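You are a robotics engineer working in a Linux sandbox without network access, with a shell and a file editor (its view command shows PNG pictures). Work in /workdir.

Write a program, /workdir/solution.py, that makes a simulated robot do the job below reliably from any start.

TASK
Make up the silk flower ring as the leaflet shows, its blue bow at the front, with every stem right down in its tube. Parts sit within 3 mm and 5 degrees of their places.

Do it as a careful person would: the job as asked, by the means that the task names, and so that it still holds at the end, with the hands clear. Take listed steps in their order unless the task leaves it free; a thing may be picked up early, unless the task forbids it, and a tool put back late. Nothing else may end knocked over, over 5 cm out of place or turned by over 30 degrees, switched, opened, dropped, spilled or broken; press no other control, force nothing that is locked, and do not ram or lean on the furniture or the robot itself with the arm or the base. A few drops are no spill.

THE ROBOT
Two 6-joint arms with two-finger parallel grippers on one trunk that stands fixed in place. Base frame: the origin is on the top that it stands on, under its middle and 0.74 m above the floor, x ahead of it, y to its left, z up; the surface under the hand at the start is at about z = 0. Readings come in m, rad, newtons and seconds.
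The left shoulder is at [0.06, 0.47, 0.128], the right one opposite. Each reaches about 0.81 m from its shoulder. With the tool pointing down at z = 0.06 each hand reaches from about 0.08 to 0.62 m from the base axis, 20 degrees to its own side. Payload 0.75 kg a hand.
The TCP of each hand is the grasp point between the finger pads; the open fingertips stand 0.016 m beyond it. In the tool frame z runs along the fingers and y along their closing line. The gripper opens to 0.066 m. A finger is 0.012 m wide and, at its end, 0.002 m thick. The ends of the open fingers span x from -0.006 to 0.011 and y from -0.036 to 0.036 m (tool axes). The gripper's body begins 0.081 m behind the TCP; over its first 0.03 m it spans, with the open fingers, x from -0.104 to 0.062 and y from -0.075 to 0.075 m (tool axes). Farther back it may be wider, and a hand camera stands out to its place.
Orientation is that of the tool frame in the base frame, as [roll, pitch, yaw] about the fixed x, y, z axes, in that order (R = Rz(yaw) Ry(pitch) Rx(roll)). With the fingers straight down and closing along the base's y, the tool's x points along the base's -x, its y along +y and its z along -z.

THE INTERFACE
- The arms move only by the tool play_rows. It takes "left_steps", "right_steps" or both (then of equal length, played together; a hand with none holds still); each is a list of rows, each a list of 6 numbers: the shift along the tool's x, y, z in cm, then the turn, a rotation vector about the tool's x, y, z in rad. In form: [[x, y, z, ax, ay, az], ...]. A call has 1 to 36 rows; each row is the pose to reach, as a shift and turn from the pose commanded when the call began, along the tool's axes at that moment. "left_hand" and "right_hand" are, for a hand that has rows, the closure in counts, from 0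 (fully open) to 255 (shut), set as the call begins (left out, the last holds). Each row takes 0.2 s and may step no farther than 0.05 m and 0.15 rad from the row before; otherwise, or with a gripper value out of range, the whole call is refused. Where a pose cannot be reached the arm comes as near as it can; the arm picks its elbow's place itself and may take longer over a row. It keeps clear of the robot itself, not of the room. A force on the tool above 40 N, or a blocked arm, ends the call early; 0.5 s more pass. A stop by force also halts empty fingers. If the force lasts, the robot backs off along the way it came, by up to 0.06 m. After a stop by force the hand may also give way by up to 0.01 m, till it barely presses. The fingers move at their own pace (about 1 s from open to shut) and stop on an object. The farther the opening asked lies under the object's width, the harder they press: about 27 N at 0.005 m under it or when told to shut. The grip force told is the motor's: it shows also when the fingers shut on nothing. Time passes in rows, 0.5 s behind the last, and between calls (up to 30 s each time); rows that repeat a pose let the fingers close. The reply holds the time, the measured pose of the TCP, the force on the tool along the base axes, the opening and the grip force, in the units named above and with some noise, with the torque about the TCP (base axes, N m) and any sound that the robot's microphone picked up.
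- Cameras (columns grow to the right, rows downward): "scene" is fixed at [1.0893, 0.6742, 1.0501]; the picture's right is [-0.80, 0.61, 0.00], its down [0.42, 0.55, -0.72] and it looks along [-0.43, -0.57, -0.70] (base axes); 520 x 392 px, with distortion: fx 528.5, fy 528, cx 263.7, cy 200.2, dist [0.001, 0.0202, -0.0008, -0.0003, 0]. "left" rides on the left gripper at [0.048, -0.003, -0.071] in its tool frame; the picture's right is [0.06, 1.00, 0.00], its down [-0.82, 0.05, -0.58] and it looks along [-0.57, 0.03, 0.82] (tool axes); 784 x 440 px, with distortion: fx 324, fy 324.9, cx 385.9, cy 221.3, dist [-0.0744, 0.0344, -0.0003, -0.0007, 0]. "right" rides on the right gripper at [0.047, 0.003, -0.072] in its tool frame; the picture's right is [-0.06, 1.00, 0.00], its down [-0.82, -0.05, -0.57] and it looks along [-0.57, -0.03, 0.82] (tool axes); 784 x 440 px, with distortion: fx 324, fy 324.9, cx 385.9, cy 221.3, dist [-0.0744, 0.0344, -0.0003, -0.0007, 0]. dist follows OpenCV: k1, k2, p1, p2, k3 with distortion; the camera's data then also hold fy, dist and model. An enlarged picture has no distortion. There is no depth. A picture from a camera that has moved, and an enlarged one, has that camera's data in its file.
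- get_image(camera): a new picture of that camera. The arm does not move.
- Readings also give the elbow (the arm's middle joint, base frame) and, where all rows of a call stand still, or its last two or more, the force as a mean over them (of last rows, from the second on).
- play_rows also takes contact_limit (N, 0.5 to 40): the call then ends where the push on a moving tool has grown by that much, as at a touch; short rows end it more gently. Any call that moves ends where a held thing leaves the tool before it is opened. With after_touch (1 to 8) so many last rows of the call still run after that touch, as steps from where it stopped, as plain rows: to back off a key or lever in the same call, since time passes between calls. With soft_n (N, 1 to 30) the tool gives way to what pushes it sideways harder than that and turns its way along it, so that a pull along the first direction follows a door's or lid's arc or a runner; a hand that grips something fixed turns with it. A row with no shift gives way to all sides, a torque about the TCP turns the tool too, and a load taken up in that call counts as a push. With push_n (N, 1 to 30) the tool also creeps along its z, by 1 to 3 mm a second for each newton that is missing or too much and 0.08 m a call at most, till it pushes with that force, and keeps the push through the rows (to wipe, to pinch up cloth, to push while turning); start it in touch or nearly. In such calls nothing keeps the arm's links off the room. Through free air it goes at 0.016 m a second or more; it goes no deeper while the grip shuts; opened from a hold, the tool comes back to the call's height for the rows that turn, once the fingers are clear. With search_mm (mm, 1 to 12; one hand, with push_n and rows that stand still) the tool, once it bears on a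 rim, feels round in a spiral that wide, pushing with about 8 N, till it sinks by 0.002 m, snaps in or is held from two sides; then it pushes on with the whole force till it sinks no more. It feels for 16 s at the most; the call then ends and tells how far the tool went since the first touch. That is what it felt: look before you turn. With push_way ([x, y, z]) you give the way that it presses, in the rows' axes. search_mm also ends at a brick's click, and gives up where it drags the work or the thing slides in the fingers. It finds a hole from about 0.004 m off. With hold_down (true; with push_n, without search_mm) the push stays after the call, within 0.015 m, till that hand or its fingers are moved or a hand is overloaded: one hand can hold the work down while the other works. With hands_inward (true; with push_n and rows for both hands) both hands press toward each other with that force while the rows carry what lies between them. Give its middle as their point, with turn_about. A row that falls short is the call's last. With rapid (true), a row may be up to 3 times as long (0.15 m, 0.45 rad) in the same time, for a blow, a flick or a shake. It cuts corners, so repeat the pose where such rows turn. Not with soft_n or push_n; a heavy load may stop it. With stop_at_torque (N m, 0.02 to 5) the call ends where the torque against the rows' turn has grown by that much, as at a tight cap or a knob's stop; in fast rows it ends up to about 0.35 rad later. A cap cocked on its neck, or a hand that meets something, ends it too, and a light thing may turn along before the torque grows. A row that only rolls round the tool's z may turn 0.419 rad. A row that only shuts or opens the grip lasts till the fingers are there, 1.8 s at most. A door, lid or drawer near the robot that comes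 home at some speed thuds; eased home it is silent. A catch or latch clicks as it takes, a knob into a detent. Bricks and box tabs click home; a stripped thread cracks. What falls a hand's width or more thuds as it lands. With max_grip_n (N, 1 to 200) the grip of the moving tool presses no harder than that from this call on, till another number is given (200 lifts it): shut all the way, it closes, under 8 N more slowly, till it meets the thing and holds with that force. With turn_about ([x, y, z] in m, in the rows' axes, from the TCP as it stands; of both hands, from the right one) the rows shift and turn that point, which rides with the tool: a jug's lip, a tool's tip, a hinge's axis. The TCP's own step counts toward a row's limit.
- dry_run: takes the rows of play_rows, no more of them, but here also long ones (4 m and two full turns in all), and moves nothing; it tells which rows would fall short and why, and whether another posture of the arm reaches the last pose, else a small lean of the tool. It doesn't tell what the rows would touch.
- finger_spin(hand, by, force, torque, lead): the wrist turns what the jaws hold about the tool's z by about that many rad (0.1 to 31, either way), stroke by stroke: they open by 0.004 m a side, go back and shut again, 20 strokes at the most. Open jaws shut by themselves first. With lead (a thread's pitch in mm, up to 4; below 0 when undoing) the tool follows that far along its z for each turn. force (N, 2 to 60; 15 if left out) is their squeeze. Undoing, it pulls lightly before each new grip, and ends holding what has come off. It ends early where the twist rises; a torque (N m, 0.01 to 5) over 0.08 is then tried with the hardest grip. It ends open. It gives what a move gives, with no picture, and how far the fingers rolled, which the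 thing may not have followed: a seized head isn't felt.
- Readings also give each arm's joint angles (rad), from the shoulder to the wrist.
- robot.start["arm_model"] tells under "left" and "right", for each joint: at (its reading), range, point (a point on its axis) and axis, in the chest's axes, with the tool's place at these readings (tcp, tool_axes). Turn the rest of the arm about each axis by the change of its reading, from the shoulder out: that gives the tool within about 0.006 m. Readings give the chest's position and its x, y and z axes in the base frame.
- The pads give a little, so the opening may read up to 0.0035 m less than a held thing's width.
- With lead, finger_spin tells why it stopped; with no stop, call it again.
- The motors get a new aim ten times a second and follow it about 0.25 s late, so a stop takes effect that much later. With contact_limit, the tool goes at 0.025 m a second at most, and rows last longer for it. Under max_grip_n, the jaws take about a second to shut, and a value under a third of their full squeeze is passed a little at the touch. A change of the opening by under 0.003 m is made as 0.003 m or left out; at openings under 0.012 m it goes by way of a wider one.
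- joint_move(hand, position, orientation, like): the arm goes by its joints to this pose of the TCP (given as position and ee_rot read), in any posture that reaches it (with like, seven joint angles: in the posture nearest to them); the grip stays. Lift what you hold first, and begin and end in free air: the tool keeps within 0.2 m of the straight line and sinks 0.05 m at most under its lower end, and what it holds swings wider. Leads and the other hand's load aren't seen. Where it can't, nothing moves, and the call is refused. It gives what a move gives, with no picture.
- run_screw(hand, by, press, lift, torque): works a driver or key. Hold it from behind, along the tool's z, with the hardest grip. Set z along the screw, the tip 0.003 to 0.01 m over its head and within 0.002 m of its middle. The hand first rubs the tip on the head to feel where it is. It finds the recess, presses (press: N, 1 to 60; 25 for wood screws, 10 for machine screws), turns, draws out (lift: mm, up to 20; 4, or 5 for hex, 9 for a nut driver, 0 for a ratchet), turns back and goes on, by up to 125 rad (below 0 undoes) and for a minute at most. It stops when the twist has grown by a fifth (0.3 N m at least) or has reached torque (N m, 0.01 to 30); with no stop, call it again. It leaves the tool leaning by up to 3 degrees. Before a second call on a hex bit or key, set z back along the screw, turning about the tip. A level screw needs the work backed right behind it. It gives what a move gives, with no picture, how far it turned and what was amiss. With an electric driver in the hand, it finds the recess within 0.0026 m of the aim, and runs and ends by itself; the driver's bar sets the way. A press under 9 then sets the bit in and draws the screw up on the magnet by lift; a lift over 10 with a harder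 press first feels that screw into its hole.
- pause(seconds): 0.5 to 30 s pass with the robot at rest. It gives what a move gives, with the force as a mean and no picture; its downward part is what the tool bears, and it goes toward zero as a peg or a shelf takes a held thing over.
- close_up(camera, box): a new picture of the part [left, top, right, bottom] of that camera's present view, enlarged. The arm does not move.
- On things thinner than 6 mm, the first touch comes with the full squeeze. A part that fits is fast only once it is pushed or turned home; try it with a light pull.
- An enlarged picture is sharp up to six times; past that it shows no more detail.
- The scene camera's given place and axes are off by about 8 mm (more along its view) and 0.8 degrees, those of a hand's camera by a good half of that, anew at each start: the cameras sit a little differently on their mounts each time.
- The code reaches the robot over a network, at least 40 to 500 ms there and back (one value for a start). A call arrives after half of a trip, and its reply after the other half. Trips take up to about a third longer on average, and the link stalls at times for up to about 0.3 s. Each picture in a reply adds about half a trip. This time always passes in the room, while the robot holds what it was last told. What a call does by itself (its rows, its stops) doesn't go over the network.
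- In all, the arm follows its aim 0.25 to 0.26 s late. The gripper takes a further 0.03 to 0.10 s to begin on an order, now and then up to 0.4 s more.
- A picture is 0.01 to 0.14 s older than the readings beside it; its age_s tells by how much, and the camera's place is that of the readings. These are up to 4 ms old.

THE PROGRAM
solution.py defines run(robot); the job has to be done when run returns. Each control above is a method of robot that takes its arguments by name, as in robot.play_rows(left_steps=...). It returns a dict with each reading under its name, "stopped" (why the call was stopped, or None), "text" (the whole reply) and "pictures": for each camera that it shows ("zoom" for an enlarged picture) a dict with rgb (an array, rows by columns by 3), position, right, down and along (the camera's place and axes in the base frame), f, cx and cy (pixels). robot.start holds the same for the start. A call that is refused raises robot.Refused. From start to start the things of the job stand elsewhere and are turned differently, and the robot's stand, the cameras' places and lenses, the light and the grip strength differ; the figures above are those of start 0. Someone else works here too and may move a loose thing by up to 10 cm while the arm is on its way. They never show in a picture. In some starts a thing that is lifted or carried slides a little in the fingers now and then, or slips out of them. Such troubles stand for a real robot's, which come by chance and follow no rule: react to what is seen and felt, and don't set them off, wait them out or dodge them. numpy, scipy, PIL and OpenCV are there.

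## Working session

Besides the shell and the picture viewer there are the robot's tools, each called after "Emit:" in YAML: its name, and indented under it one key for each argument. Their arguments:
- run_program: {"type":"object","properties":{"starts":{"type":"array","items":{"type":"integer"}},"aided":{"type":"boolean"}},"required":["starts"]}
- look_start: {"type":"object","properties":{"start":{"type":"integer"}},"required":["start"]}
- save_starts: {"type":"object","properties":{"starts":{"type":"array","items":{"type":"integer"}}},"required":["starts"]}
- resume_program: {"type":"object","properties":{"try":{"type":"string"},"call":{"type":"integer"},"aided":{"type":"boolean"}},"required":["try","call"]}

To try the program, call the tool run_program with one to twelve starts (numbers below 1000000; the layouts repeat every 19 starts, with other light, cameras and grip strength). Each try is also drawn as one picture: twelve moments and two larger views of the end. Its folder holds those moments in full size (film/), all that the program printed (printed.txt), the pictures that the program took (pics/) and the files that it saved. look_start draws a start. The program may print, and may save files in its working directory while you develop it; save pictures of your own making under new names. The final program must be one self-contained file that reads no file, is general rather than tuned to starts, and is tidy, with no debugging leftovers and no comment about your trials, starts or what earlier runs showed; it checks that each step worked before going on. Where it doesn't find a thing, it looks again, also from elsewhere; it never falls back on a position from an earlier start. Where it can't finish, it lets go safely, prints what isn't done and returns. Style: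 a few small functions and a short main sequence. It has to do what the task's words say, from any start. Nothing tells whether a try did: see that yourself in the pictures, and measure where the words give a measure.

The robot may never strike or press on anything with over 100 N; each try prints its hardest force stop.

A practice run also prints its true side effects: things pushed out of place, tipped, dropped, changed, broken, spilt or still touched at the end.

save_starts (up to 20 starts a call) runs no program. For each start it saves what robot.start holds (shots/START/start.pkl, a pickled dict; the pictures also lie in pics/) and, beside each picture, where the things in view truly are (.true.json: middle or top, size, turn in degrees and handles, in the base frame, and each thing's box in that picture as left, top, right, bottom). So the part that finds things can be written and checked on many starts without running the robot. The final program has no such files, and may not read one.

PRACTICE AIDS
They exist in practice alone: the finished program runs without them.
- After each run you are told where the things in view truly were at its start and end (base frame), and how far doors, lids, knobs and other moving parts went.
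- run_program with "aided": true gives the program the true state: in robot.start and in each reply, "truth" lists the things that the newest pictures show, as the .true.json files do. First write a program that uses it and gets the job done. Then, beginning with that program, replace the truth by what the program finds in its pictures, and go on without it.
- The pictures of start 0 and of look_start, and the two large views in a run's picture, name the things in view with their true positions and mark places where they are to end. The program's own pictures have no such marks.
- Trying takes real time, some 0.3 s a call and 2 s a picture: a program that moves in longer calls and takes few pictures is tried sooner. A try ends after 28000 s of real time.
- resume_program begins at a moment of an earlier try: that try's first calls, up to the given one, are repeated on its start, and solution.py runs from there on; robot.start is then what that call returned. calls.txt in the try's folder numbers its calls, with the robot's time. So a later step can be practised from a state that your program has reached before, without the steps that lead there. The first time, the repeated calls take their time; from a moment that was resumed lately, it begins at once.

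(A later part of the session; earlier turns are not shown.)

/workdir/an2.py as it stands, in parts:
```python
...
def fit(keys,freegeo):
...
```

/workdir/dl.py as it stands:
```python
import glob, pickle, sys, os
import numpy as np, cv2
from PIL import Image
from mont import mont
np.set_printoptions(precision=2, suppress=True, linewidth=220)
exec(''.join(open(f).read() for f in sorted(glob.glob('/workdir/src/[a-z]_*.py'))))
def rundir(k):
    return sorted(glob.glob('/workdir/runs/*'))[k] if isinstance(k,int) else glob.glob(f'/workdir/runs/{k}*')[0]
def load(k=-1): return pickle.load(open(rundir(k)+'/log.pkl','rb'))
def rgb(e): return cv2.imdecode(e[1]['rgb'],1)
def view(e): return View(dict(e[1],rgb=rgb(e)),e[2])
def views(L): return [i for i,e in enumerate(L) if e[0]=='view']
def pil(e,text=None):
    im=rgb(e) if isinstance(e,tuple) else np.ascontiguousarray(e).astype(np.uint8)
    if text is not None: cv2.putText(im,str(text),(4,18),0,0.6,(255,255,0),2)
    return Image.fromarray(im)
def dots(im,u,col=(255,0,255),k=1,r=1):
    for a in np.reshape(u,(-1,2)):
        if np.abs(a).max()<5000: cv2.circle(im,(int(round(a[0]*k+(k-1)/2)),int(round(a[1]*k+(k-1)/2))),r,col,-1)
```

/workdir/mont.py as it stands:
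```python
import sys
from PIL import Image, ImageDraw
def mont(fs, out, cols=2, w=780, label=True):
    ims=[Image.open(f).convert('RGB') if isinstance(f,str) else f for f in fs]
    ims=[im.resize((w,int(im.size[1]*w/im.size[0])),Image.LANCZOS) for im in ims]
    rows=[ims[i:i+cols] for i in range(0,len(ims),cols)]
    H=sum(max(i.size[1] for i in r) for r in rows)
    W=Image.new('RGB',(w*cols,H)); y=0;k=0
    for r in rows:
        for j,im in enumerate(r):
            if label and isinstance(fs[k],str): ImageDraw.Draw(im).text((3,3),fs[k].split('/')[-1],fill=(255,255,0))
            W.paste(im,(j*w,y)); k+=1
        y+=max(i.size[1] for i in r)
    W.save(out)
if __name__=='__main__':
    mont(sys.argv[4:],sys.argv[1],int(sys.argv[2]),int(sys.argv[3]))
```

```bash
cd /workdir; sed -i '/^fit((.off.,.mrot.),0)/,$d' an2.py; cat > an3.py <<'EOF'
from an2 import *
x=fit(('off','sag','bpos','brot','mrot','mpos'),1); print((x[:,:-3].reshape(6,-1)*1000).round(1))
x=fit(('off','sag','bpos','brot'),1)
x=fit(('off','bpos','brot','mrot','mpos'),1)
x=fit(tuple(G),1); print((x[:,:-3].reshape(6,-1)*1000).round(0).astype(int))
EOF
python3 an3.py 0.0025
```

```text
('off', 'sag', 'bpos', 'brot', 'mrot', 'mpos') 1 cost 958 27 [0.24 0.26 0.53 2.6  1.86 1.57]
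   geo [  7.24  20.37  27.8   32.73  26.57  72.98  50.36 113.27  51.11  22.01]
[[  8.8  20.1 -17.9 -19.2  23.2  36.5  -0.5   0.3  -0.7   1.4   1.   -5.7  -3.8   4.    0.8   1.5  -1.1   0.6  -0. ]
 [ 17.5   9.4 -26.  -63.8  14.5  88.1   0.2   3.   -2.    3.9  -2.2   1.2  -5.1   0.5  -0.2   3.5  -0.8   0.    0.8]
 [  4.6  -2.9   1.    3.2   9.   63.1   0.   -0.6  -1.5  -2.3   0.7   6.8  -2.1   5.5  -4.    2.5  -0.7   0.8   0.5]
 [ 17.4  -7.1 -21.1 -50.6  -3.7  17.8   0.7   4.5  -0.5   1.9  -0.7  -1.8   2.5   2.1  -1.5   0.7  -0.9   0.    0.8]
 [ -6.1  12.4   3.5  24.4 -18.2  67.9  -0.2  -4.   -6.9  -1.8   0.3  -0.7  -0.5   2.1  -2.9   2.7  -0.6  -0.2  -0.9]
 [ -3.9  -7.8  -8.9  13.1  -1.5  39.4   0.3  -0.1  -2.3  -0.8  -3.   -1.5   6.7  -0.4   1.1   1.6  -1.1  -0.8  -0.4]]
('off', 'sag', 'bpos', 'brot') 1 cost 1644 28 [0.33 0.36 0.88 2.87 2.17 1.82]
   geo [  7.29  20.56  27.97  32.93  26.8   73.42  50.74 113.9   51.5   21.79]
('off', 'bpos', 'brot', 'mrot', 'mpos') 1 cost 1024 20 [0.26 0.28 0.55 2.61 1.92 1.55]
   geo [  7.24  20.33  27.81  32.73  26.54  72.99  50.33 113.29  51.08  22.02]
('off', 'sag', 'mrot', 'mpos', 'len', 'bpos', 'brot', 'gain', 'sagw', 'twist', 'side') 1 cost 651 45 [0.18 0.22 0.44 2.48 1.9  1.66]
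   geo [  7.21  20.3   27.69  32.59  26.48  72.68  50.16 112.82  50.89  22.09]
[[  7  28 -29 -21   0  37  -2   3   2  -5   1  -1   0  -1   0  -2  -1   0   1   4   7   8  -2   0   1 -26  10  -2   6   2   2   2   1   0]
 [ 20   8 -17 -64  17  88   0   3   0  -3   4  -1   0   0   1   0   0  -1   4  -4  -4  -1  -4  -9  -6   5  -2  -1 -10   1  -1  -1   1   1]
 [ -7  10 -30   4 -31  59  -1   5   5  -2   2  -1   1   1  -1  -1   1  -2  -3   6   2  -2  -5  12   8 -12  17   1  44   3   4   0   2   4]
 [ 18   1 -23 -49  20  18  -1   2   2  -2   1  -1   0   0  -1  -1   0   1   3  -5  -1   2  -1   7  -1   6  -8  -1 -16  -1  -1  -1   2   0]
 [ -7   4 -17  23   6  66  -2   2   1  -3   3  -1  -1   1  -1  -2   1  -3  -4  -1   5   4   1  15  -1  29 -10   1 -14   3   0   0   2   0]
 [ -5 -19  25  16  -3  38   1   0   2   1   2  -2   0   0   1   4   0  -2  -2  -3   3   7  -4 -10 -11 -13  -4  -2   0  -6   2  -3  -1   0]]
```

```bash
cd /workdir; python3 -c "
from dl import *
ims=[]
for r in ('008_start3','008_start9','008_start13'):
    L=load(r); i=views(L)[-1]; ims.append(pil(L[i],i))
ims.append(pil(L[views(L)[2]]))
mont(ims,'v/a.png',2,780)
"
```

```text
(no output)
```

View /workdir/v/a.png

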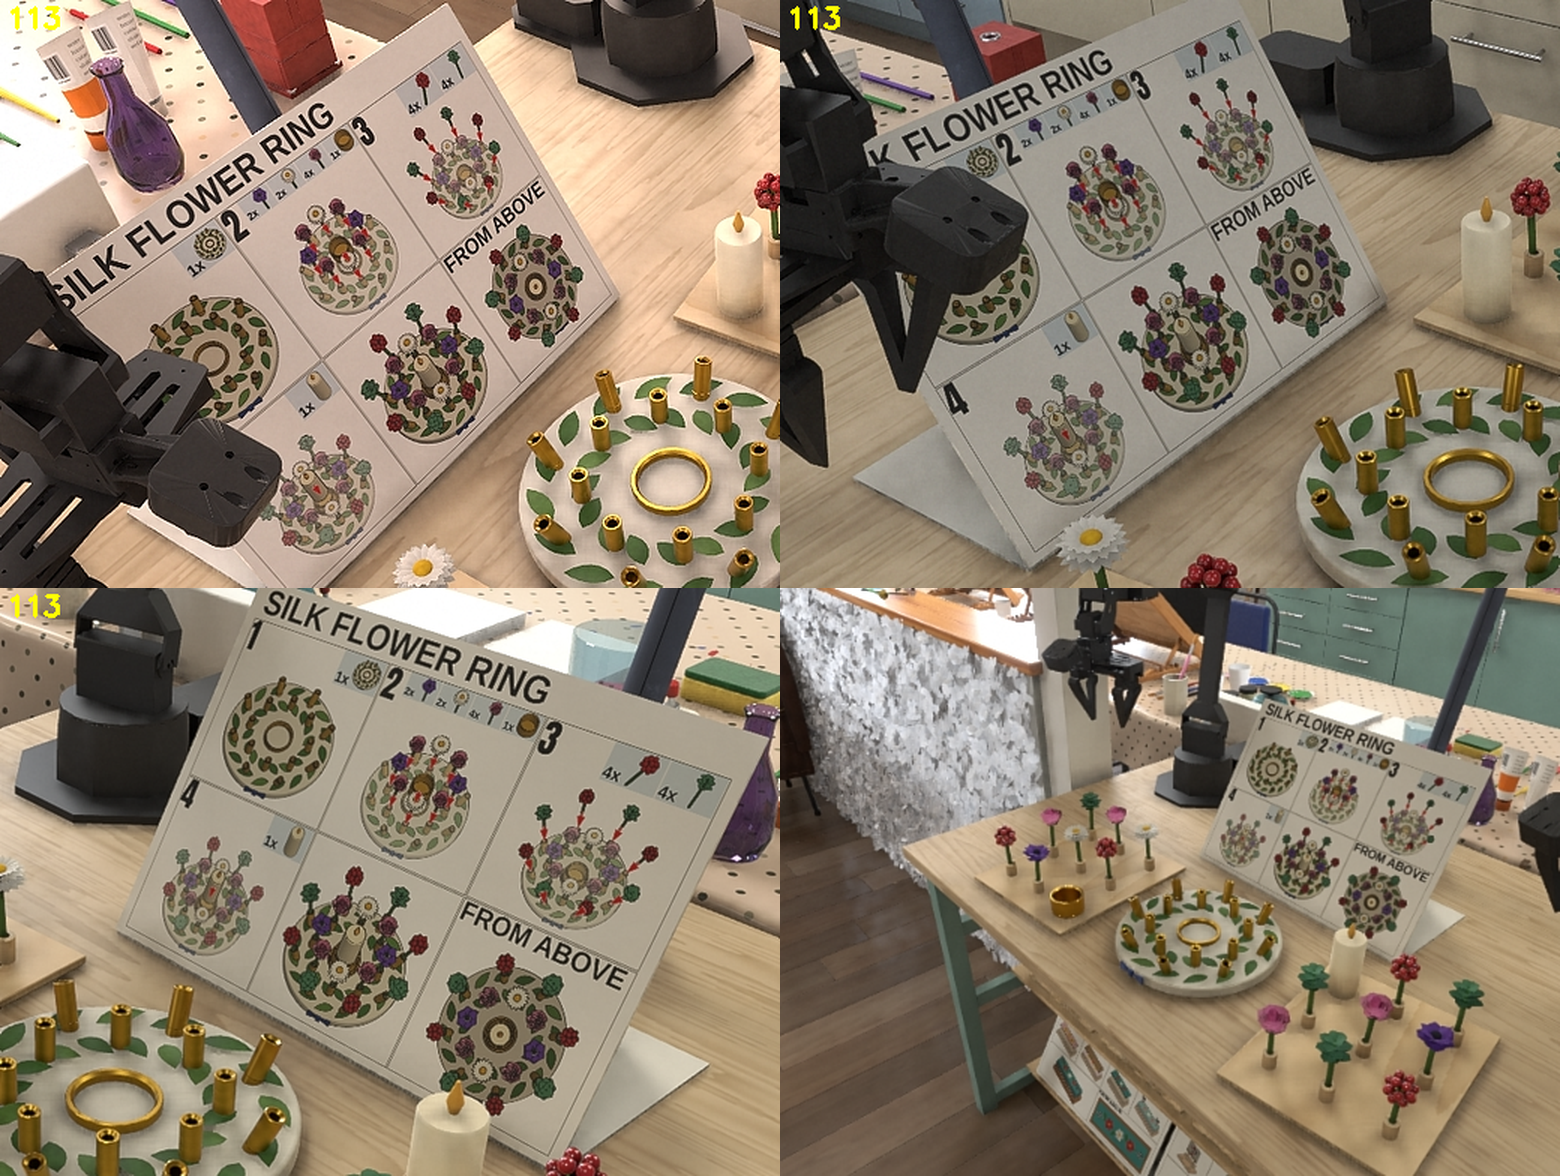

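```bash
cd /workdir; ls; ls runs; wc -l src/* exp/*; cat src/a_geom.py src/b_view.py
```

```text
D.pkl
an1.py
an2.pkl
an2.py
an3.py
dl.py
exp
fin1.py
g.pkl
geo0.py
geo1.py
geo2.py
geo3.py
geo4.py
kin0.py
mont.py
pics
runs
shots
solution.py
src
start0
v
002_start1
003_start2
004_start2
004_start6
005_start2
006_start2
007_start3
008_start13
008_start3
008_start9
   84 src/a_geom.py
  138 src/b_view.py
  162 src/c_arm.py
  109 src/d_ring.py
   28 src/dev.py
   45 exp/base.py
   22 exp/e1.py
   20 exp/e2.py
   30 exp/e3.py
   36 exp/e4.py
   21 exp/e5.py
  695 total
import cv2
import numpy as np
from scipy.optimize import least_squares
from scipy.spatial.transform import Rotation

UP = np.array([0.0, 0.0, 1.0])


class Trouble(Exception):
    """A step did not work."""


# ---------------------------------------------------------------- geometry

def unit(v):
    return v / (np.linalg.norm(v, axis=-1, keepdims=True) + 1e-12)


def dot(a, b):
    return (a * b).sum(-1, keepdims=True)


def angle(a, b):
    return np.degrees(np.arccos(np.clip(a @ b, -1, 1)))


def heading(a):
    return np.stack([np.cos(a), np.sin(a), np.zeros_like(a)], -1)


def turn(v):
    return cv2.Rodrigues(np.asarray(v, float))[0]


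def rotvec(R):
    return Rotation.from_matrix(R).as_rotvec()


def frame(R=np.eye(3), p=(0, 0, 0)):
    T = np.eye(4)
    T[:3, :3], T[:3, 3] = R, p
    return T


def inverse(T):
    return frame(T[:3, :3].T, -T[:3, :3].T @ T[:3, 3])


def apply(T, points):
    return np.asarray(points) @ T[:3, :3].T + T[:3, 3]


def nudge(x):
    return frame(turn(x[3:]), x[:3])


def difference(A, B):
    """The nudge, in A's axes, that takes frame A to frame B."""
    D = inverse(A) @ B
    return np.r_[D[:3, 3], rotvec(D[:3, :3])]


def shifted(T, by):
    return frame(T[:3, :3], T[:3, 3] + by)


def tool_frame(p, along, toward):
    """The tool at p, fingers along `along`, its camera on the side of `toward`."""
    x = unit(toward - along * (toward @ along))
    return frame(np.stack([x, np.cross(along, x), along], 1), p)


def robust_fit(misfit, prior, scale):
    """Gauss-Newton from zero: outlier-proof misfits and a plain prior term."""
    x = np.zeros(len(scale))
    for _ in range(5):
        r, e = misfit(x), prior(x)
        steps = x + np.diag(scale) * 1e-3
        J = np.stack([misfit(s) - r for s in steps], 1) * 1e3
        K = np.stack([prior(s) - e for s in steps], 1) * 1e3
        w = 1 / (1 + r * r)
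        x = x - scale * np.linalg.solve(J.T @ (J * w[:, None]) + K.T @ K, J.T @ (r * w) + K.T @ e)
    return x


# ---------------------------------------------------------------- pictures

def ramp(v, zero, one):
    return np.clip((v - zero) / (one - zero), 0, 1)


COLOURS = {
    'brass': lambda r, g, b: ramp(b / r, .55, .4) * ramp(g / r, 1.02, .92) * ramp(g / r, .42, .52),
    'finger': lambda r, g, b: ramp(r + g + b, 260, 190),
    'bow': lambda r, g, b: ramp(b / r, 1.3, 1.7) * ramp(g / r, 1., 1.15),
    'stem': lambda r, g, b: ramp(g / r, 1.05, 1.3) * ramp(b / g, .8, .68),
}


class View:
    """A picture with its lens and its camera's frame."""

    def __init__(self, data, pose=None):
        axes = np.array([data['right'], data['down'], data['along']], float).T
        self.pose = frame(turn(rotvec(axes)), data['position']) if pose is None else pose
        self.focal = np.array([data['f'], data.get('fy', data['f'])])
        self.middle = np.array([data['cx'], data['cy']])
        self.dist = np.array(data.get('dist', [0] * 5), float)
        self.rgb = cv2.GaussianBlur(data['rgb'].astype(np.float32), (0, 0), 0.6)
        self.size = np.array(self.rgb.shape[1::-1])
        self.masks = {}

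    @property
    def eye(self):
        return self.pose[:3, 3]

    def mask(self, colour):
        if colour not in self.masks:
            self.masks[colour] = COLOURS[colour](*np.moveaxis(self.rgb + 4, 2, 0))
        return self.masks[colour]

    def project(self, points, pose=None):
        T = self.pose if pose is None else pose
        q = (np.asarray(points) - T[:3, 3]) @ T[:3, :3]
        depth = np.maximum(q[..., 2], 1e-3)
        x, y = q[..., 0] / depth, q[..., 1] / depth
        k1, k2, p1, p2, k3 = self.dist
        r2 = np.minimum(x * x + y * y, 4)
        g = 1 + r2 * (k1 + r2 * (k2 + r2 * k3))
        return np.stack([x * g + 2 * p1 * x * y + p2 * (r2 + 2 * x * x),
                         y * g + 2 * p2 * x * y + p1 * (r2 + 2 * y * y)], -1) * self.focal + self.middle

    def rays(self, pixels):
        flat = (np.asarray(pixels, float) - self.middle) / self.focal
        xy = cv2.undistortPoints(flat.reshape(-1, 1, 2), np.eye(3), self.dist).reshape(-1, 2)
        return unit(np.c_[xy, np.ones(len(xy))] @ self.pose[:3, :3].T).reshape(flat.shape[:-1] + (3,))

    def scale(self, point):
        """Pixels per metre at a point."""
        return self.focal[0] / max((point - self.eye) @ self.pose[:3, 2], 0.01)

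    def shows(self, pixels, margin=0):
        return ((pixels >= margin) & (pixels <= self.size - 1 - margin)).all(-1)

    def edges(self, colour, outline, reach):
        """Seek a colour's border across an outline; gives pixels, normals and which were found."""
        points, tangents, outward = outline
        u = self.project(points)
        t = unit(self.project(points + tangents * 1e-4) - u)
        n = np.stack([-t[:, 1], t[:, 0]], 1)
        n *= np.sign(dot(n, self.project(points + outward * 1e-4) - u))
        s = np.arange(-round(reach) - 3, round(reach) + 3.1, 0.5)
        across = u[:, None] + n[:, None] * s[:, None]
        c, m = sample(self.rgb, across), sample(self.mask(colour), across)
        step = np.linalg.norm(c[:, 7:-5] - c[:, 5:-7], axis=2)
        score = step * np.clip(m[:, 2:-10] - m[:, 10:-2] - 0.2, 0, 1)
        best = np.clip(score.argmax(1)[:, None] + np.arange(-3, 4), 0, step.shape[1] - 1)
        w = np.take_along_axis(step, best, 1) ** 3 + 1e-9
        offset = (w * s[6:-6][best]).sum(1) / w.sum(1)
        found = (score.max(1) > 2) & self.shows(across, 1).all(1)
        return u + n * offset[:, None], n, found

    def snap(self, colour, outline, reaches, spread):
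        """Move the camera's frame till the outline lies on the picture's edges; gives the points that do."""
        first = self.pose
        for reach in reaches:
            points = outline[0]
            pixels, n, found = self.edges(colour, outline, reach)
            x = robust_fit(
                lambda x: dot(self.project(points, self.pose @ nudge(x)) - pixels, n)[found, 0] * 3 / reach,
                lambda x: difference(first, self.pose @ nudge(x)) / spread, spread)
            self.pose = self.pose @ nudge(x)
        return found & (np.abs(dot(self.project(points) - pixels, n)[:, 0]) < 1.0)

    def slide(self, colour, inside, outside, nudges, reach):
        """Coarse search: the camera frame that puts the colour on `inside` and none on `outside`."""
        soft = cv2.GaussianBlur(self.mask(colour), (0, 0), 2.5)
        d = np.arange(-reach, reach + 1, 2.0)
        shifts = np.stack(np.meshgrid(d, d), -1).reshape(-1, 2)
        tries = []
        for x in nudges:
            u, v = (self.project(p, self.pose @ nudge(x)) for p in (inside, outside))
            score = sample(soft, u + shifts[:, None]).mean(1) - sample(soft, v + shifts[:, None]).mean(1)
            tries.append((score.max(), u + shifts[score.argmax()]))
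        return max(tries, key=lambda t: t[0])[1]

    def settle(self, points, pixels, spread):
        seen = self.shows(pixels)
        x = least_squares(lambda x: np.r_[(self.project(points, self.pose @ nudge(x)) - pixels)[seen].ravel(),
                                          x / spread], np.zeros(6), x_scale=spread).x
        self.pose = self.pose @ nudge(x)


def sample(image, pixels):
    p = np.clip(pixels, -9999, 9999).astype(np.float32)
    return cv2.remap(image, p[..., 0], p[..., 1], cv2.INTER_LINEAR)


def spread(metres, degrees):
    return np.r_[np.ones(3) * metres, np.ones(3) * np.radians(degrees)]


def joined(outlines):
    return tuple(np.concatenate(part) for part in zip(*outlines))


def cylinder_sides(eye, origin, axis, radius, stations):
    """The two straight borders of a cylinder as seen from eye: points, tangents, outward normals."""
    v = eye - origin - axis * ((eye - origin) @ axis)
    c = min(radius / np.linalg.norm(v), 1)
    side = np.cross(axis, unit(v)) * np.sqrt(1 - c * c)
    n = np.repeat([unit(v) * c + side, unit(v) * c - side], len(stations), 0)
    return origin + np.tile(stations, 2)[:, None] * axis + n * radius, np.tile(axis, (len(n), 1)), n


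def cylinder_rim(eye, middle, axis, radius, count):
    """The part of an end's rim that borders the cylinder as seen from eye; axis points out of that end."""
    near = unit(eye - middle - axis * ((eye - middle) @ axis))
    a = np.linspace(-1.2, 1.2, count)[:, None]
    m = (np.cos(a) * near + np.sin(a) * np.cross(axis, near)) * -np.sign((eye - middle) @ axis)
    return middle + m * radius, np.cross(axis, m), unit(m + axis)
```

```bash
cd /workdir; cat src/c_arm.py src/d_ring.py
```

```text
# ---------------------------------------------------------------- arms

UPPER_ARM = np.array([0.05955, 0, 0.3])
FOREARM, HAND, JAWS = 0.3, 0.19974, 0.066
X, Y, Z = np.eye(3)


class Arm:
    """One arm: its calibrated kinematics, and moves that allow for the joints' friction."""

    def __init__(self, robot, side):
        self.robot, self.side = robot, side
        self.sign = 1 if side == 'left' else -1
        self.shoulder = np.array([0.06, 0.47 * self.sign, 0.128])
        self.errors = np.zeros(8)
        self.fix = np.eye(4)
        self.lag = np.array([[-2, -4.8, -4.8, -4, -4, -3], [2, -0.7, -0.4, 4, 3, 3]]) * 1e-3
        self.read(robot.start)
        self.command = self.reading
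        self.mount = inverse(self.reading) @ View(robot.start['pictures'][side]).pose

    def chain(self, q):
        """The tool's frame, a point on each joint's axis, and the axes."""
        R, axes = np.eye(3), []
        for j, axis in enumerate((Z, Y, Y, Z, Y, Z)):
            R = R @ turn(axis * q[j])
            axes.append(R @ axis)
            if j == 1:
                elbow = self.shoulder + R @ UPPER_ARM
            if j == 2:
                wrist = elbow + R[:, 2] * FOREARM
        return frame(R, wrist + R[:, 2] * HAND), np.repeat([self.shoulder, elbow, wrist], 2, 0), np.array(axes)

    def load(self, q):
        """Gravity's torque on shoulder and elbow, N m."""
        T, at, axes = self.chain(q)
        parts = np.array([at[0] * .35 + at[2] * .65, at[2] * .4 + at[4] * .6, at[4] + T[:3, 2] * 0.085])
        out = np.cross(axes[1], UP)
        return np.array([((parts - at[0]) @ out).sum(), ((parts[1:] - at[2]) @ out).sum()]) * 7.5

    def bend(self, q, errors=None):
        e = self.errors if errors is None else errors
        return e[:6] + np.r_[0, e[6:] * self.load(q), 0, 0, 0]

    def tool(self, q=None):
        """Where the tool truly is at these motor angles."""
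        q = self.q if q is None else q
        return self.fix @ self.chain(q + self.bend(q))[0]

    def posture(self, T):
        """Joint angles of the ideal arm for a tool frame, and how far the wrist is from the shoulder."""
        w = T[:3, 3] - T[:3, 2] * HAND - self.shoulder
        a, offset, far = np.linalg.norm(UPPER_ARM), np.arctan2(*UPPER_ARM[::2]), np.linalg.norm(w)
        b = np.arccos(np.clip((far ** 2 - a ** 2 - FOREARM ** 2) / (2 * a * FOREARM), -1, 0.98))
        q = [np.arctan2(w[1], w[0]), np.arctan2(np.hypot(*w[:2]), w[2]) - offset
             - np.arctan2(FOREARM * np.sin(b), a + FOREARM * np.cos(b)), b + offset]
        M = (turn(Z * q[0]) @ turn(Y * (q[1] + q[2]))).T @ T[:3, :3]
        roll = np.arctan2(M[1, 2] * M[0, 2], M[0, 2] ** 2 + 0.01)
        M = turn(Z * roll).T @ M
        return np.r_[q, roll, np.arctan2(M[0, 2], M[2, 2]), np.arctan2(M[1, 0], M[1, 1])], far

    def solve(self, T, q, point=np.zeros(3), axis=Z):
        """Motor angles near q for a tool frame: exact in `point`, nearly so in `axis`, lax in the spin about it."""
        T, q = inverse(self.fix) @ T, q.copy()
        goal, along = apply(T, point), T[:3, :3] @ axis
        weigh = np.eye(3) / 0.008 - np.outer(along, along) * (1 / 0.008 - 1 / 0.06)
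        for _ in range(8):
            now, at, axes = self.chain(q + self.bend(q))
            p = apply(now, point)
            J = np.r_[np.cross(axes, p - at).T / 2e-4, weigh @ axes.T, np.eye(6)[3:4] / 0.8]
            r = np.r_[(goal - p) / 2e-4, weigh @ rotvec(T[:3, :3] @ now[:3, :3].T), -q[3] / 0.8]
            step = np.linalg.solve(J.T @ J + np.eye(6) * 4, J.T @ r)
            q += step * min(1, 0.3 / np.abs(step).max())
            q[2] = max(q[2], 0.36)
            if np.abs(step).max() < 3e-4:
                break
        return q

    def read(self, reply):
        """Take over a reply; the pose reading refines the coarser joint readings."""
        get = lambda name: np.array(reply[f'{self.side}_{name}'])
        self.reading = frame(Rotation.from_euler('xyz', get('ee_rot')).as_matrix(), get('position'))
        q = get('joint angles')[[0, 1, 3, 4, 5, 6]] * [-self.sign, 1, 1, -self.sign, 1, -self.sign]
        T, at, axes = self.chain(q)
        J = np.r_[np.cross(axes, T[:3, 3] - at).T * 4, axes.T / 3, np.eye(6)]
        r = np.r_[(self.reading - T)[:3, 3] * 4, rotvec(self.reading[:3, :3] @ T[:3, :3].T) / 3, np.zeros(6)]
        self.q = q + np.linalg.lstsq(J * 1e3, r * 1e3, rcond=None)[0]
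        self.width, self.squeeze = float(get('gripper_width')), float(get('gripper_force'))
        self.force = get('ft_force')

    def play(self, poses, opening=None, **options):
        """Command these poses, one a row; gives the reason if the call was stopped."""
        rows, last = [], np.zeros(6)
        for T in poses:
            row = difference(self.command, T) * [100, 100, 100, 1, 1, 1]
            n = int(max(np.linalg.norm((row - last)[:3]) / 4.5, np.linalg.norm((row - last)[3:]) / 0.14)) + 1
            rows += [(last + (row - last) * (k + 1) / n).tolist() for k in range(n)]
            last = row
        if len(rows) > 36:
            half = len(poses) // 2
            return self.play(poses[:half], opening, **options) or self.play(poses[half:], **options)
        if opening is not None:
            options[self.side + '_hand'] = int(np.clip(round(255 * (1 - opening / JAWS)), 0, 255))
        reply = self.robot.play_rows(**{self.side + '_steps': rows}, **options)
        self.read(reply)
        self.command = self.reading if reply['stopped'] else poses[-1]
        return reply['stopped']

    def anchor(self, lift=0.0):
        """Make the commanded pose a known one."""
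        T = shifted(self.reading, UP * lift)
        self.read(self.robot.joint_move(hand=self.side, position=T[:3, 3].tolist(),
                                        orientation=Rotation.from_matrix(T[:3, :3]).as_euler('xyz').tolist()))
        self.command = T

    def follow(self, path, learn=True, **options):
        """Lead the motors along joint angles, each command ahead of its joint by what friction holds back."""
        scale = lambda q: np.r_[1, np.maximum(self.load(q), 2), 1, 1, 1]
        at, way, aims = self.q.copy(), np.zeros(6), []
        for q in path:
            moves = np.abs(q - at) > 6e-4
            way, at = np.where(moves, np.sign(q - at), way), np.where(moves, q, at)
            aims.append(q + scale(q) * (self.lag.mean(0) + way * (self.lag[1] - self.lag[0]) / 2))
        begin = self.q
        stopped = self.play([self.chain(q)[0] for q in aims], **options)
        if learn and not stopped:
            seen = (aims[-1] - self.q) / scale(self.q)
            for j in np.flatnonzero(((self.q - begin) * way > 2e-3) & (np.abs(self.q - path[-1]) < 0.015)):
                self.lag[int(way[j] > 0), j] += 0.35 * (seen[j] - self.lag[int(way[j] > 0), j])
        self.goal = path[-1]
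        return stopped

    def route(self, frames, point=np.zeros(3), axis=Z, step=0.04):
        """Joint angles along straight lines through these tool frames, easing into the last."""
        path, q, A = [], self.q, self.tool()
        for B in frames:
            x = difference(A, B)
            n = int(max(np.linalg.norm(x[:3]), np.linalg.norm(x[3:]) * 0.33) / step) + 1
            parts = np.arange(1, n + 1) / n
            if B is frames[-1]:
                parts = np.r_[parts[:-1], 1 - 0.4 / n, 1 - 0.1 / n, 1]
            for part in parts:
                q = self.solve(A @ nudge(x * part), q, point, axis)
                path.append(q)
            A = B
        return path

    def go(self, frames, point=np.zeros(3), axis=Z, step=0.04, **options):
        return self.follow(self.route(frames, point, axis, step), **options)

    def grip(self, opening, rows=4, **options):
        return self.play([self.command] * rows, opening, **options)

    def outward(self, p, tilt):
        """The tool at p, its fingers leaning away from the shoulder by tilt degrees."""
        out = unit((p - self.shoulder) * [1, 1, 0])
        return tool_frame(p, out * np.sin(np.radians(tilt)) - UP * np.cos(np.radians(tilt)), -out)

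    def look(self):
        return View(self.robot.get_image(camera=self.side)['pictures'][self.side], self.tool() @ self.mount)


# ---------------------------------------------------------------- the ring base, and calibration on it

TUBE_RADIUS, TUBE_LEAN = 0.0072, np.radians(22)
DECK, SEAT_RADII, SEAT_TOP = 0.020, (0.0278, 0.0325), 0.0264
INNER, OUTER = heading(np.arange(8) * np.pi / 4), heading((np.arange(8) + 0.5) * np.pi / 4)
MOUTHS = np.r_[INNER * 0.0728 + UP * 0.050, OUTER * 0.1130 + UP * 0.0508]
AXES = np.r_[np.tile(UP, (8, 1)), OUTER * np.sin(TUBE_LEAN) + UP * np.cos(TUBE_LEAN)]
BRASS = np.r_[MOUTHS - AXES * 0.005, MOUTHS - AXES * 0.015, MOUTHS - AXES * 0.025, INNER * 0.03 + UP * 0.024]
PLAIN = np.r_[OUTER * 0.046, INNER * 0.046, INNER * 0.112, OUTER * 0.073] + UP * DECK


def ring_outline(ring, eye):
    """The borders of the brass tubes and of the cup's seat."""
    eye, parts = apply(inverse(ring), eye), []
    for mouth, axis in zip(MOUTHS, AXES):
        parts.append(cylinder_sides(eye, mouth, -axis, TUBE_RADIUS, np.linspace(0.003, 0.025, 6)))
        parts.append(cylinder_rim(eye, mouth - axis * 3e-4, axis, TUBE_RADIUS - 3e-4, 5))
    for radius, side in zip(SEAT_RADII, (-1, 1)):
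        m = heading(np.arange(24) * np.pi / 12)
        faces = dot(m * side, eye - m * radius) > 0
        parts.append((m * radius + UP * np.where(faces, DECK, SEAT_TOP), np.cross(UP, m),
                      m * side + UP * np.where(faces, -1, 1)))
    points, tangents, outward = joined(parts)
    return apply(ring, points), tangents @ ring[:3, :3].T, outward @ ring[:3, :3].T


def register(view, ring, coarse=False):
    """Correct a view's camera frame by the ring; gives how many edge points agree."""
    slack = spread(0.01, 3) if coarse else spread(0.002, 0.5)
    if coarse:
        nudges = [[0, 0, d, 0, 0, a] for d in (-0.012, 0, 0.012) for a in np.radians(np.arange(-8, 9, 2))]
        brass = apply(ring, BRASS)
        view.settle(brass, view.slide('brass', brass, apply(ring, PLAIN), nudges, 56), slack)
    for reaches in ((7, 5), (3, 2)):
        agree = view.snap('brass', ring_outline(ring, view.eye), reaches, slack)
    return int(agree.sum())


def finger_outline(opening):
    """The borders of both fingertips as the hand's camera sees them, in the tool frame."""
    back, mid = np.linspace(0.002, 0.02, 8)[:, None], np.linspace(0.002, 0.008, 5)[:, None]
    parts = []
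    for side in (1, -1):
        for corner, s, way, out in (([-0.0006, 0, 0.016], back, [-0.317, 0.076, -1], [0, -1, 0]),
                                    ([-0.0006, 0, 0.016], mid, [1, 0, 0], [0, -1, 0]),
                                    ([0.0094, 0.0015, 0.016], back, [0.207, 0.409, -1], [1, 0, 0.5])):
            line = (np.array(corner) + Y * opening / 2 + s * way, way + 0 * s, out + 0 * s)
            parts.append([part * [1, side, 1] for part in line])
    return joined(parts)


def measure_mount(arm, view):
    """The camera's frame in the tool frame, from where it shows the open fingertips; None if unclear."""
    keep, view.pose = view.pose, arm.mount
    outline, slack = finger_outline(arm.width), spread(0.006, 0.1)
    points, margin = outline[0], unit(outline[2]) * 0.0015
    nudges = [[0, 0, d, 0, 0, 0] for d in np.arange(-0.02, 0.021, 0.002)]
    view.settle(points - margin, view.slide('finger', points - margin, points + margin, nudges, 50), slack)
    agree = view.snap('finger', outline, (6, 4, 3, 2), slack)
    mount, view.pose = view.pose, keep
    return mount if agree.mean() > 0.7 else None


def find_ring(view, near=None):
    """The ring's frame, but for which eighth is its front, from the brass in a view."""
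    soft = cv2.GaussianBlur(view.mask('brass'), (0, 0), max(view.scale(np.array([0.47, 0, 0])) * 0.003, 0.8))
    best = (0, None)
    x, y = (np.arange(0.3, 0.66, 0.004), np.arange(-0.3, 0.3, 0.004)) if near is None else \
        near[:2, 3, None] + np.arange(-0.02, 0.021, 0.002)
    places = np.stack(np.meshgrid(x, y, [0]), -1).reshape(-1, 1, 3)
    for yaw in np.radians(np.arange(-22.5, 22.5, 2.5)):
        on, off = (sample(soft, view.project(places + p @ turn(UP * yaw).T)).mean(1) for p in (BRASS, PLAIN))
        k = np.argmax(on - off)
        best = max(best, ((on - off)[k], frame(turn(UP * yaw), places[k, 0])), key=lambda b: b[0])
    return best[1] if best[0] > 0.12 else None


def enlarge(robot, camera, view, points):
    """An enlarged picture of what a view shows round these points."""
    u = view.project(points)
    middle, half = (u.max(0) + u.min(0)) / 2, max(((u.max(0) - u.min(0)) / view.size).max(), 1 / 6) * view.size / 2
    half = np.minimum(half, view.size / 2)
    middle = np.clip(middle, half, view.size - half)
    reply = robot.close_up(camera=camera, box=np.r_[middle - half, middle + half].tolist())
    return View(reply['pictures']['zoom'], view.pose)


def calibrate(arms, ring, sightings):
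    """Fit the joints' offsets and sag, and the ring's place, to camera frames measured against the ring."""
    slack = np.r_[0.015, 0.012, 0.012, 0.03, 0.02, 0.03, 0.001, 0.002, [0.004] * 3]
    slack = np.r_[slack, slack, 0.02, 0.02, 0.04]
    placed = lambda x: shifted(ring, [x[22], x[23], 0]) @ frame(turn(UP * x[24]))
    mount = lambda arm, e: frame(turn(e[8:]), [0, 0, 0]) @ arm.mount

    def misfit(x):
        out = [x / slack]
        for arm, q, seen in sightings:
            e = x[11 * arms.index(arm):][:11]
            camera = arm.chain(q + arm.bend(q, e[:8]))[0] @ mount(arm, e)
            out.append(difference(camera, placed(x) @ seen) / spread(0.0004, 0.1))
        return np.concatenate(out)

    fit = least_squares(misfit, np.zeros(25), x_scale=slack, loss='soft_l1', f_scale=2)
    for k, arm in enumerate(arms):
        e = fit.x[11 * k:][:11]
        arm.errors, arm.mount = e[:8], mount(arm, e)
    return placed(fit.x), fit
```

```bash
cd /workdir; cat src/dev.py exp/e3.py exp/e4.py exp/e5.py dl.py; cat an3.py
```

```text
# ---- development hooks
import pickle, time, zlib
LOG = []
class Spy:
    def __init__(s, robot):
        s._r = robot; s.start = robot.start; s.Refused = robot.Refused; s.n = 0; s.truth = robot.start.get('truth')
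    def __getattr__(s, name):
        f = getattr(s._r, name)
        def g(**kw):
            r = f(**kw); s.n += 1
            if r.get('truth'): s.truth = r['truth']
            if r.get('stopped'): note('STOP', name, r['stopped'])
            LOG.append(('call', s.n, name, kw, {k: v for k, v in r.items() if k != 'pictures'}))
            return r
        return g
_vi = View.__init__
def _init(self, data, pose=None):
    _vi(self, data, pose)
    self.id = len(LOG)
    LOG.append(('view', dict(data, rgb=cv2.imencode('.png', data['rgb'])[1]), self.pose.copy()))
View.__init__ = _init
NOTES = []
def note(*a):
    s = ' '.join(np.array2string(np.asarray(x), precision=2, suppress_small=True, max_line_width=300) if isinstance(x, (np.ndarray, float)) else str(x) for x in a)
    NOTES.append(s); open('notes.txt', 'a').write(f'[{len(LOG)}] ' + s + '\n')
def keep(tag, **kw): LOG.append((tag, kw))
def dump(): pickle.dump(LOG, open('log.pkl', 'wb'))
def startup(robot):
    arms = [Arm(robot, 'left'), Arm(robot, 'right')]
    for a in arms:
        a.anchor(0.02)
        a.park = a.outward(np.array([0.36, a.sign * 0.40, 0.25]), 0)
        a.go([a.park])
    scene = View(robot.get_image(camera='scene')['pictures']['scene'])
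    ring = find_ring(scene)
    z = enlarge(robot, 'scene', scene, apply(ring, np.r_[INNER * 0.135, MOUTHS * 1.1]))
    ring = find_ring(z, ring); note('ring', ring[:2, 3] * 1000, register(z, ring, True))
    S = []
    for a in arms:
        out = unit((ring[:3, 3] - a.shoulder) * [1, 1, 0]); side = np.cross(UP, out); mounts = []; views = []
        for back, by, h, tilt, spin in [(0.14, 0, 0.22, 3, 0), (0.09, 0.03, 0.17, 15, 30), (0.13, 0, 0.17, 30, 0), (0.09, -0.03, 0.17, 15, -30)]:
            T = a.outward(ring[:3, 3] - out * back + side * by + UP * h, tilt) @ frame(turn(Z * np.radians(spin)))
            a.go([T]); note('err', difference(a.tool(), T) * 1000, (a.q - a.goal) * 1000)
            v = a.look(); m = measure_mount(a, v); note('mount', None if m is None else difference(a.mount, m) * 1000)
            if m is not None: mounts.append(difference(a.mount, m))
            views.append((a.q, v))
        a.mount = a.mount @ nudge(np.median(mounts, 0))
        for q, v in views:
            v.pose = a.tool(q) @ a.mount; p0 = v.pose
            note('agree', register(v, ring, True), difference(p0, v.pose) * 1000)
            S.append((a, q, inverse(ring) @ v.pose))
        a.go([a.park])
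    r2, fit = calibrate(arms, ring, S)
    scene.pose = r2 @ inverse(ring) @ z.pose; ring = r2
    note('cal', fit.x * 1000, 'res', np.abs(fit.fun[25:]).max(), np.sqrt((fit.fun[25:] ** 2).mean()), 'ring', ring[:3, 3] * 1000, np.degrees(rotvec(ring[:3, :3])))
    keep('cal', ring=ring, scene=scene.pose, errors=[a.errors for a in arms], mount=[a.mount for a in arms], S=[(a.side, q, T) for a, q, T in S])
    return arms, ring, scene
def run(robot):
    robot = Spy(robot)
    try:
        arms, ring, scene = startup(robot)
        things = robot.start['truth']
        note('truth', [t for t in things if 'ring' in t['name']])
        for a in arms:
            mine = [t for t in things if t['centre'][1] * a.sign > 0.12]
            C = np.mean([t['centre'] for t in mine], 0)
            enlarge(robot, 'scene', scene, C + np.array([[x, y, z] for x in (-.12, .12) for y in (-.11, .11) for z in (-0.05, 0.06)]))
        a = arms[1]
        done = set()
        for t in things:
            kind = t['name']
            if t['centre'][1] > -0.2 or kind in done: continue
            done.add(kind)
            top = np.array(t['centre']); top[2] = t['foot_top_z'][1]
            for depth in (0.006, 0.014):
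                p = top - UP * depth
                T = a.outward(p, 15); T = T @ frame(p=[-0.0035, 0, -0.004])
                pre = T @ frame(p=[0, 0, -0.06])
                if depth < 0.01:
                    a.go([shifted(pre, UP * 0.04), pre], opening=0.066); a.look()
                a.go([T], step=0.015); note(kind, depth, 'err', difference(a.tool(), T) * 1000)
                v = a.look()
                a.grip(0.0, 7, max_grip_n=10); note('  width', a.width * 1000, a.squeeze); v = a.look()
                if depth > 0.01:
                    a.go([shifted(T, UP * 0.04)], step=0.015); note('  lifted', a.width * 1000, a.squeeze); a.look()
                    enlarge(robot, 'scene', scene, p + np.array([[0, 0, -0.06], [0, 0, 0.07]]))
                    note('  truth', [u for u in robot.truth if u['name'] == kind and abs(u['centre'][0] - p[0]) + abs(u['centre'][1] - p[1]) < 0.03], t['centre'])
                    a.go([T], step=0.01)
                a.grip(0.066)
            a.go([pre, shifted(pre, UP * 0.04)])
        a.go([a.park])
    finally:
        dump()
def run(robot):
    robot = Spy(robot)
    try:
        arms, ring, scene = startup(robot)
        keep('truth', things=robot.start['truth'])
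        C = ring[:3, 3]
        for a in arms:
            s = a.sign
            for x, y, z, tilt, face in [(0.37, 0.30, 0.19, 10, 1), (0.46, 0.24, 0.17, 15, 1), (0.55, 0.30, 0.18, 20, 1), (0.54, 0.17, 0.17, 25, 1), (0.38, 0.2, 0.2, 25, 0), (0.35, 0.12, 0.21, 45, 0), (0.50, 0.08, 0.18, 20, 1), (0.42, 0.06, 0.14, 10, 0), (0.45, 0.05, 0.3, 20, 1)]:
                p = np.array([x, s * y + (0 if s > 0 else -0.09), z])
                T = a.outward(p, tilt)
                if face:
                    d = unit((p - C) * [1, 1, 0]); sp = np.arctan2(d @ T[:3, 1], d @ T[:3, 0])
                    T = T @ frame(turn(Z * np.clip(sp, -2, 2)))
                a.go([T]); v = a.look(); p0 = v.pose
                n = register(v, ring, True); note(a.side, p, 'agree', n, difference(p0, v.pose) * 1000, a.q)
                keep('sight', side=a.side, q=a.q, T=inverse(ring) @ v.pose, n=n, id=v.id, goal=a.goal)
            a.go([a.park])
        c = enlarge(robot, 'scene', scene, C + np.array([[x, y, z] for x, z in ((-.15, 0), (-0.3, 0.26)) for y in (-.2, .2)]))
    finally:
        dump()
import glob, pickle, sys, os
import numpy as np, cv2
from PIL import Image
from mont import mont
np.set_printoptions(precision=2, suppress=True, linewidth=220)
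exec(''.join(open(f).read() for f in sorted(glob.glob('/workdir/src/[a-z]_*.py'))))
def rundir(k):
    return sorted(glob.glob('/workdir/runs/*'))[k] if isinstance(k,int) else glob.glob(f'/workdir/runs/{k}*')[0]
def load(k=-1): return pickle.load(open(rundir(k)+'/log.pkl','rb'))
def rgb(e): return cv2.imdecode(e[1]['rgb'],1)
def view(e): return View(dict(e[1],rgb=rgb(e)),e[2])
def views(L): return [i for i,e in enumerate(L) if e[0]=='view']
def pil(e,text=None):
    im=rgb(e) if isinstance(e,tuple) else np.ascontiguousarray(e).astype(np.uint8)
    if text is not None: cv2.putText(im,str(text),(4,18),0,0.6,(255,255,0),2)
    return Image.fromarray(im)
def dots(im,u,col=(255,0,255),k=1,r=1):
    for a in np.reshape(u,(-1,2)):
        if np.abs(a).max()<5000: cv2.circle(im,(int(round(a[0]*k+(k-1)/2)),int(round(a[1]*k+(k-1)/2))),r,col,-1)
from an2 import *
x=fit(('off','sag','bpos','brot','mrot','mpos'),1); print((x[:,:-3].reshape(6,-1)*1000).round(1))
x=fit(('off','sag','bpos','brot'),1)
x=fit(('off','bpos','brot','mrot','mpos'),1)
x=fit(tuple(G),1); print((x[:,:-3].reshape(6,-1)*1000).round(0).astype(int))
```

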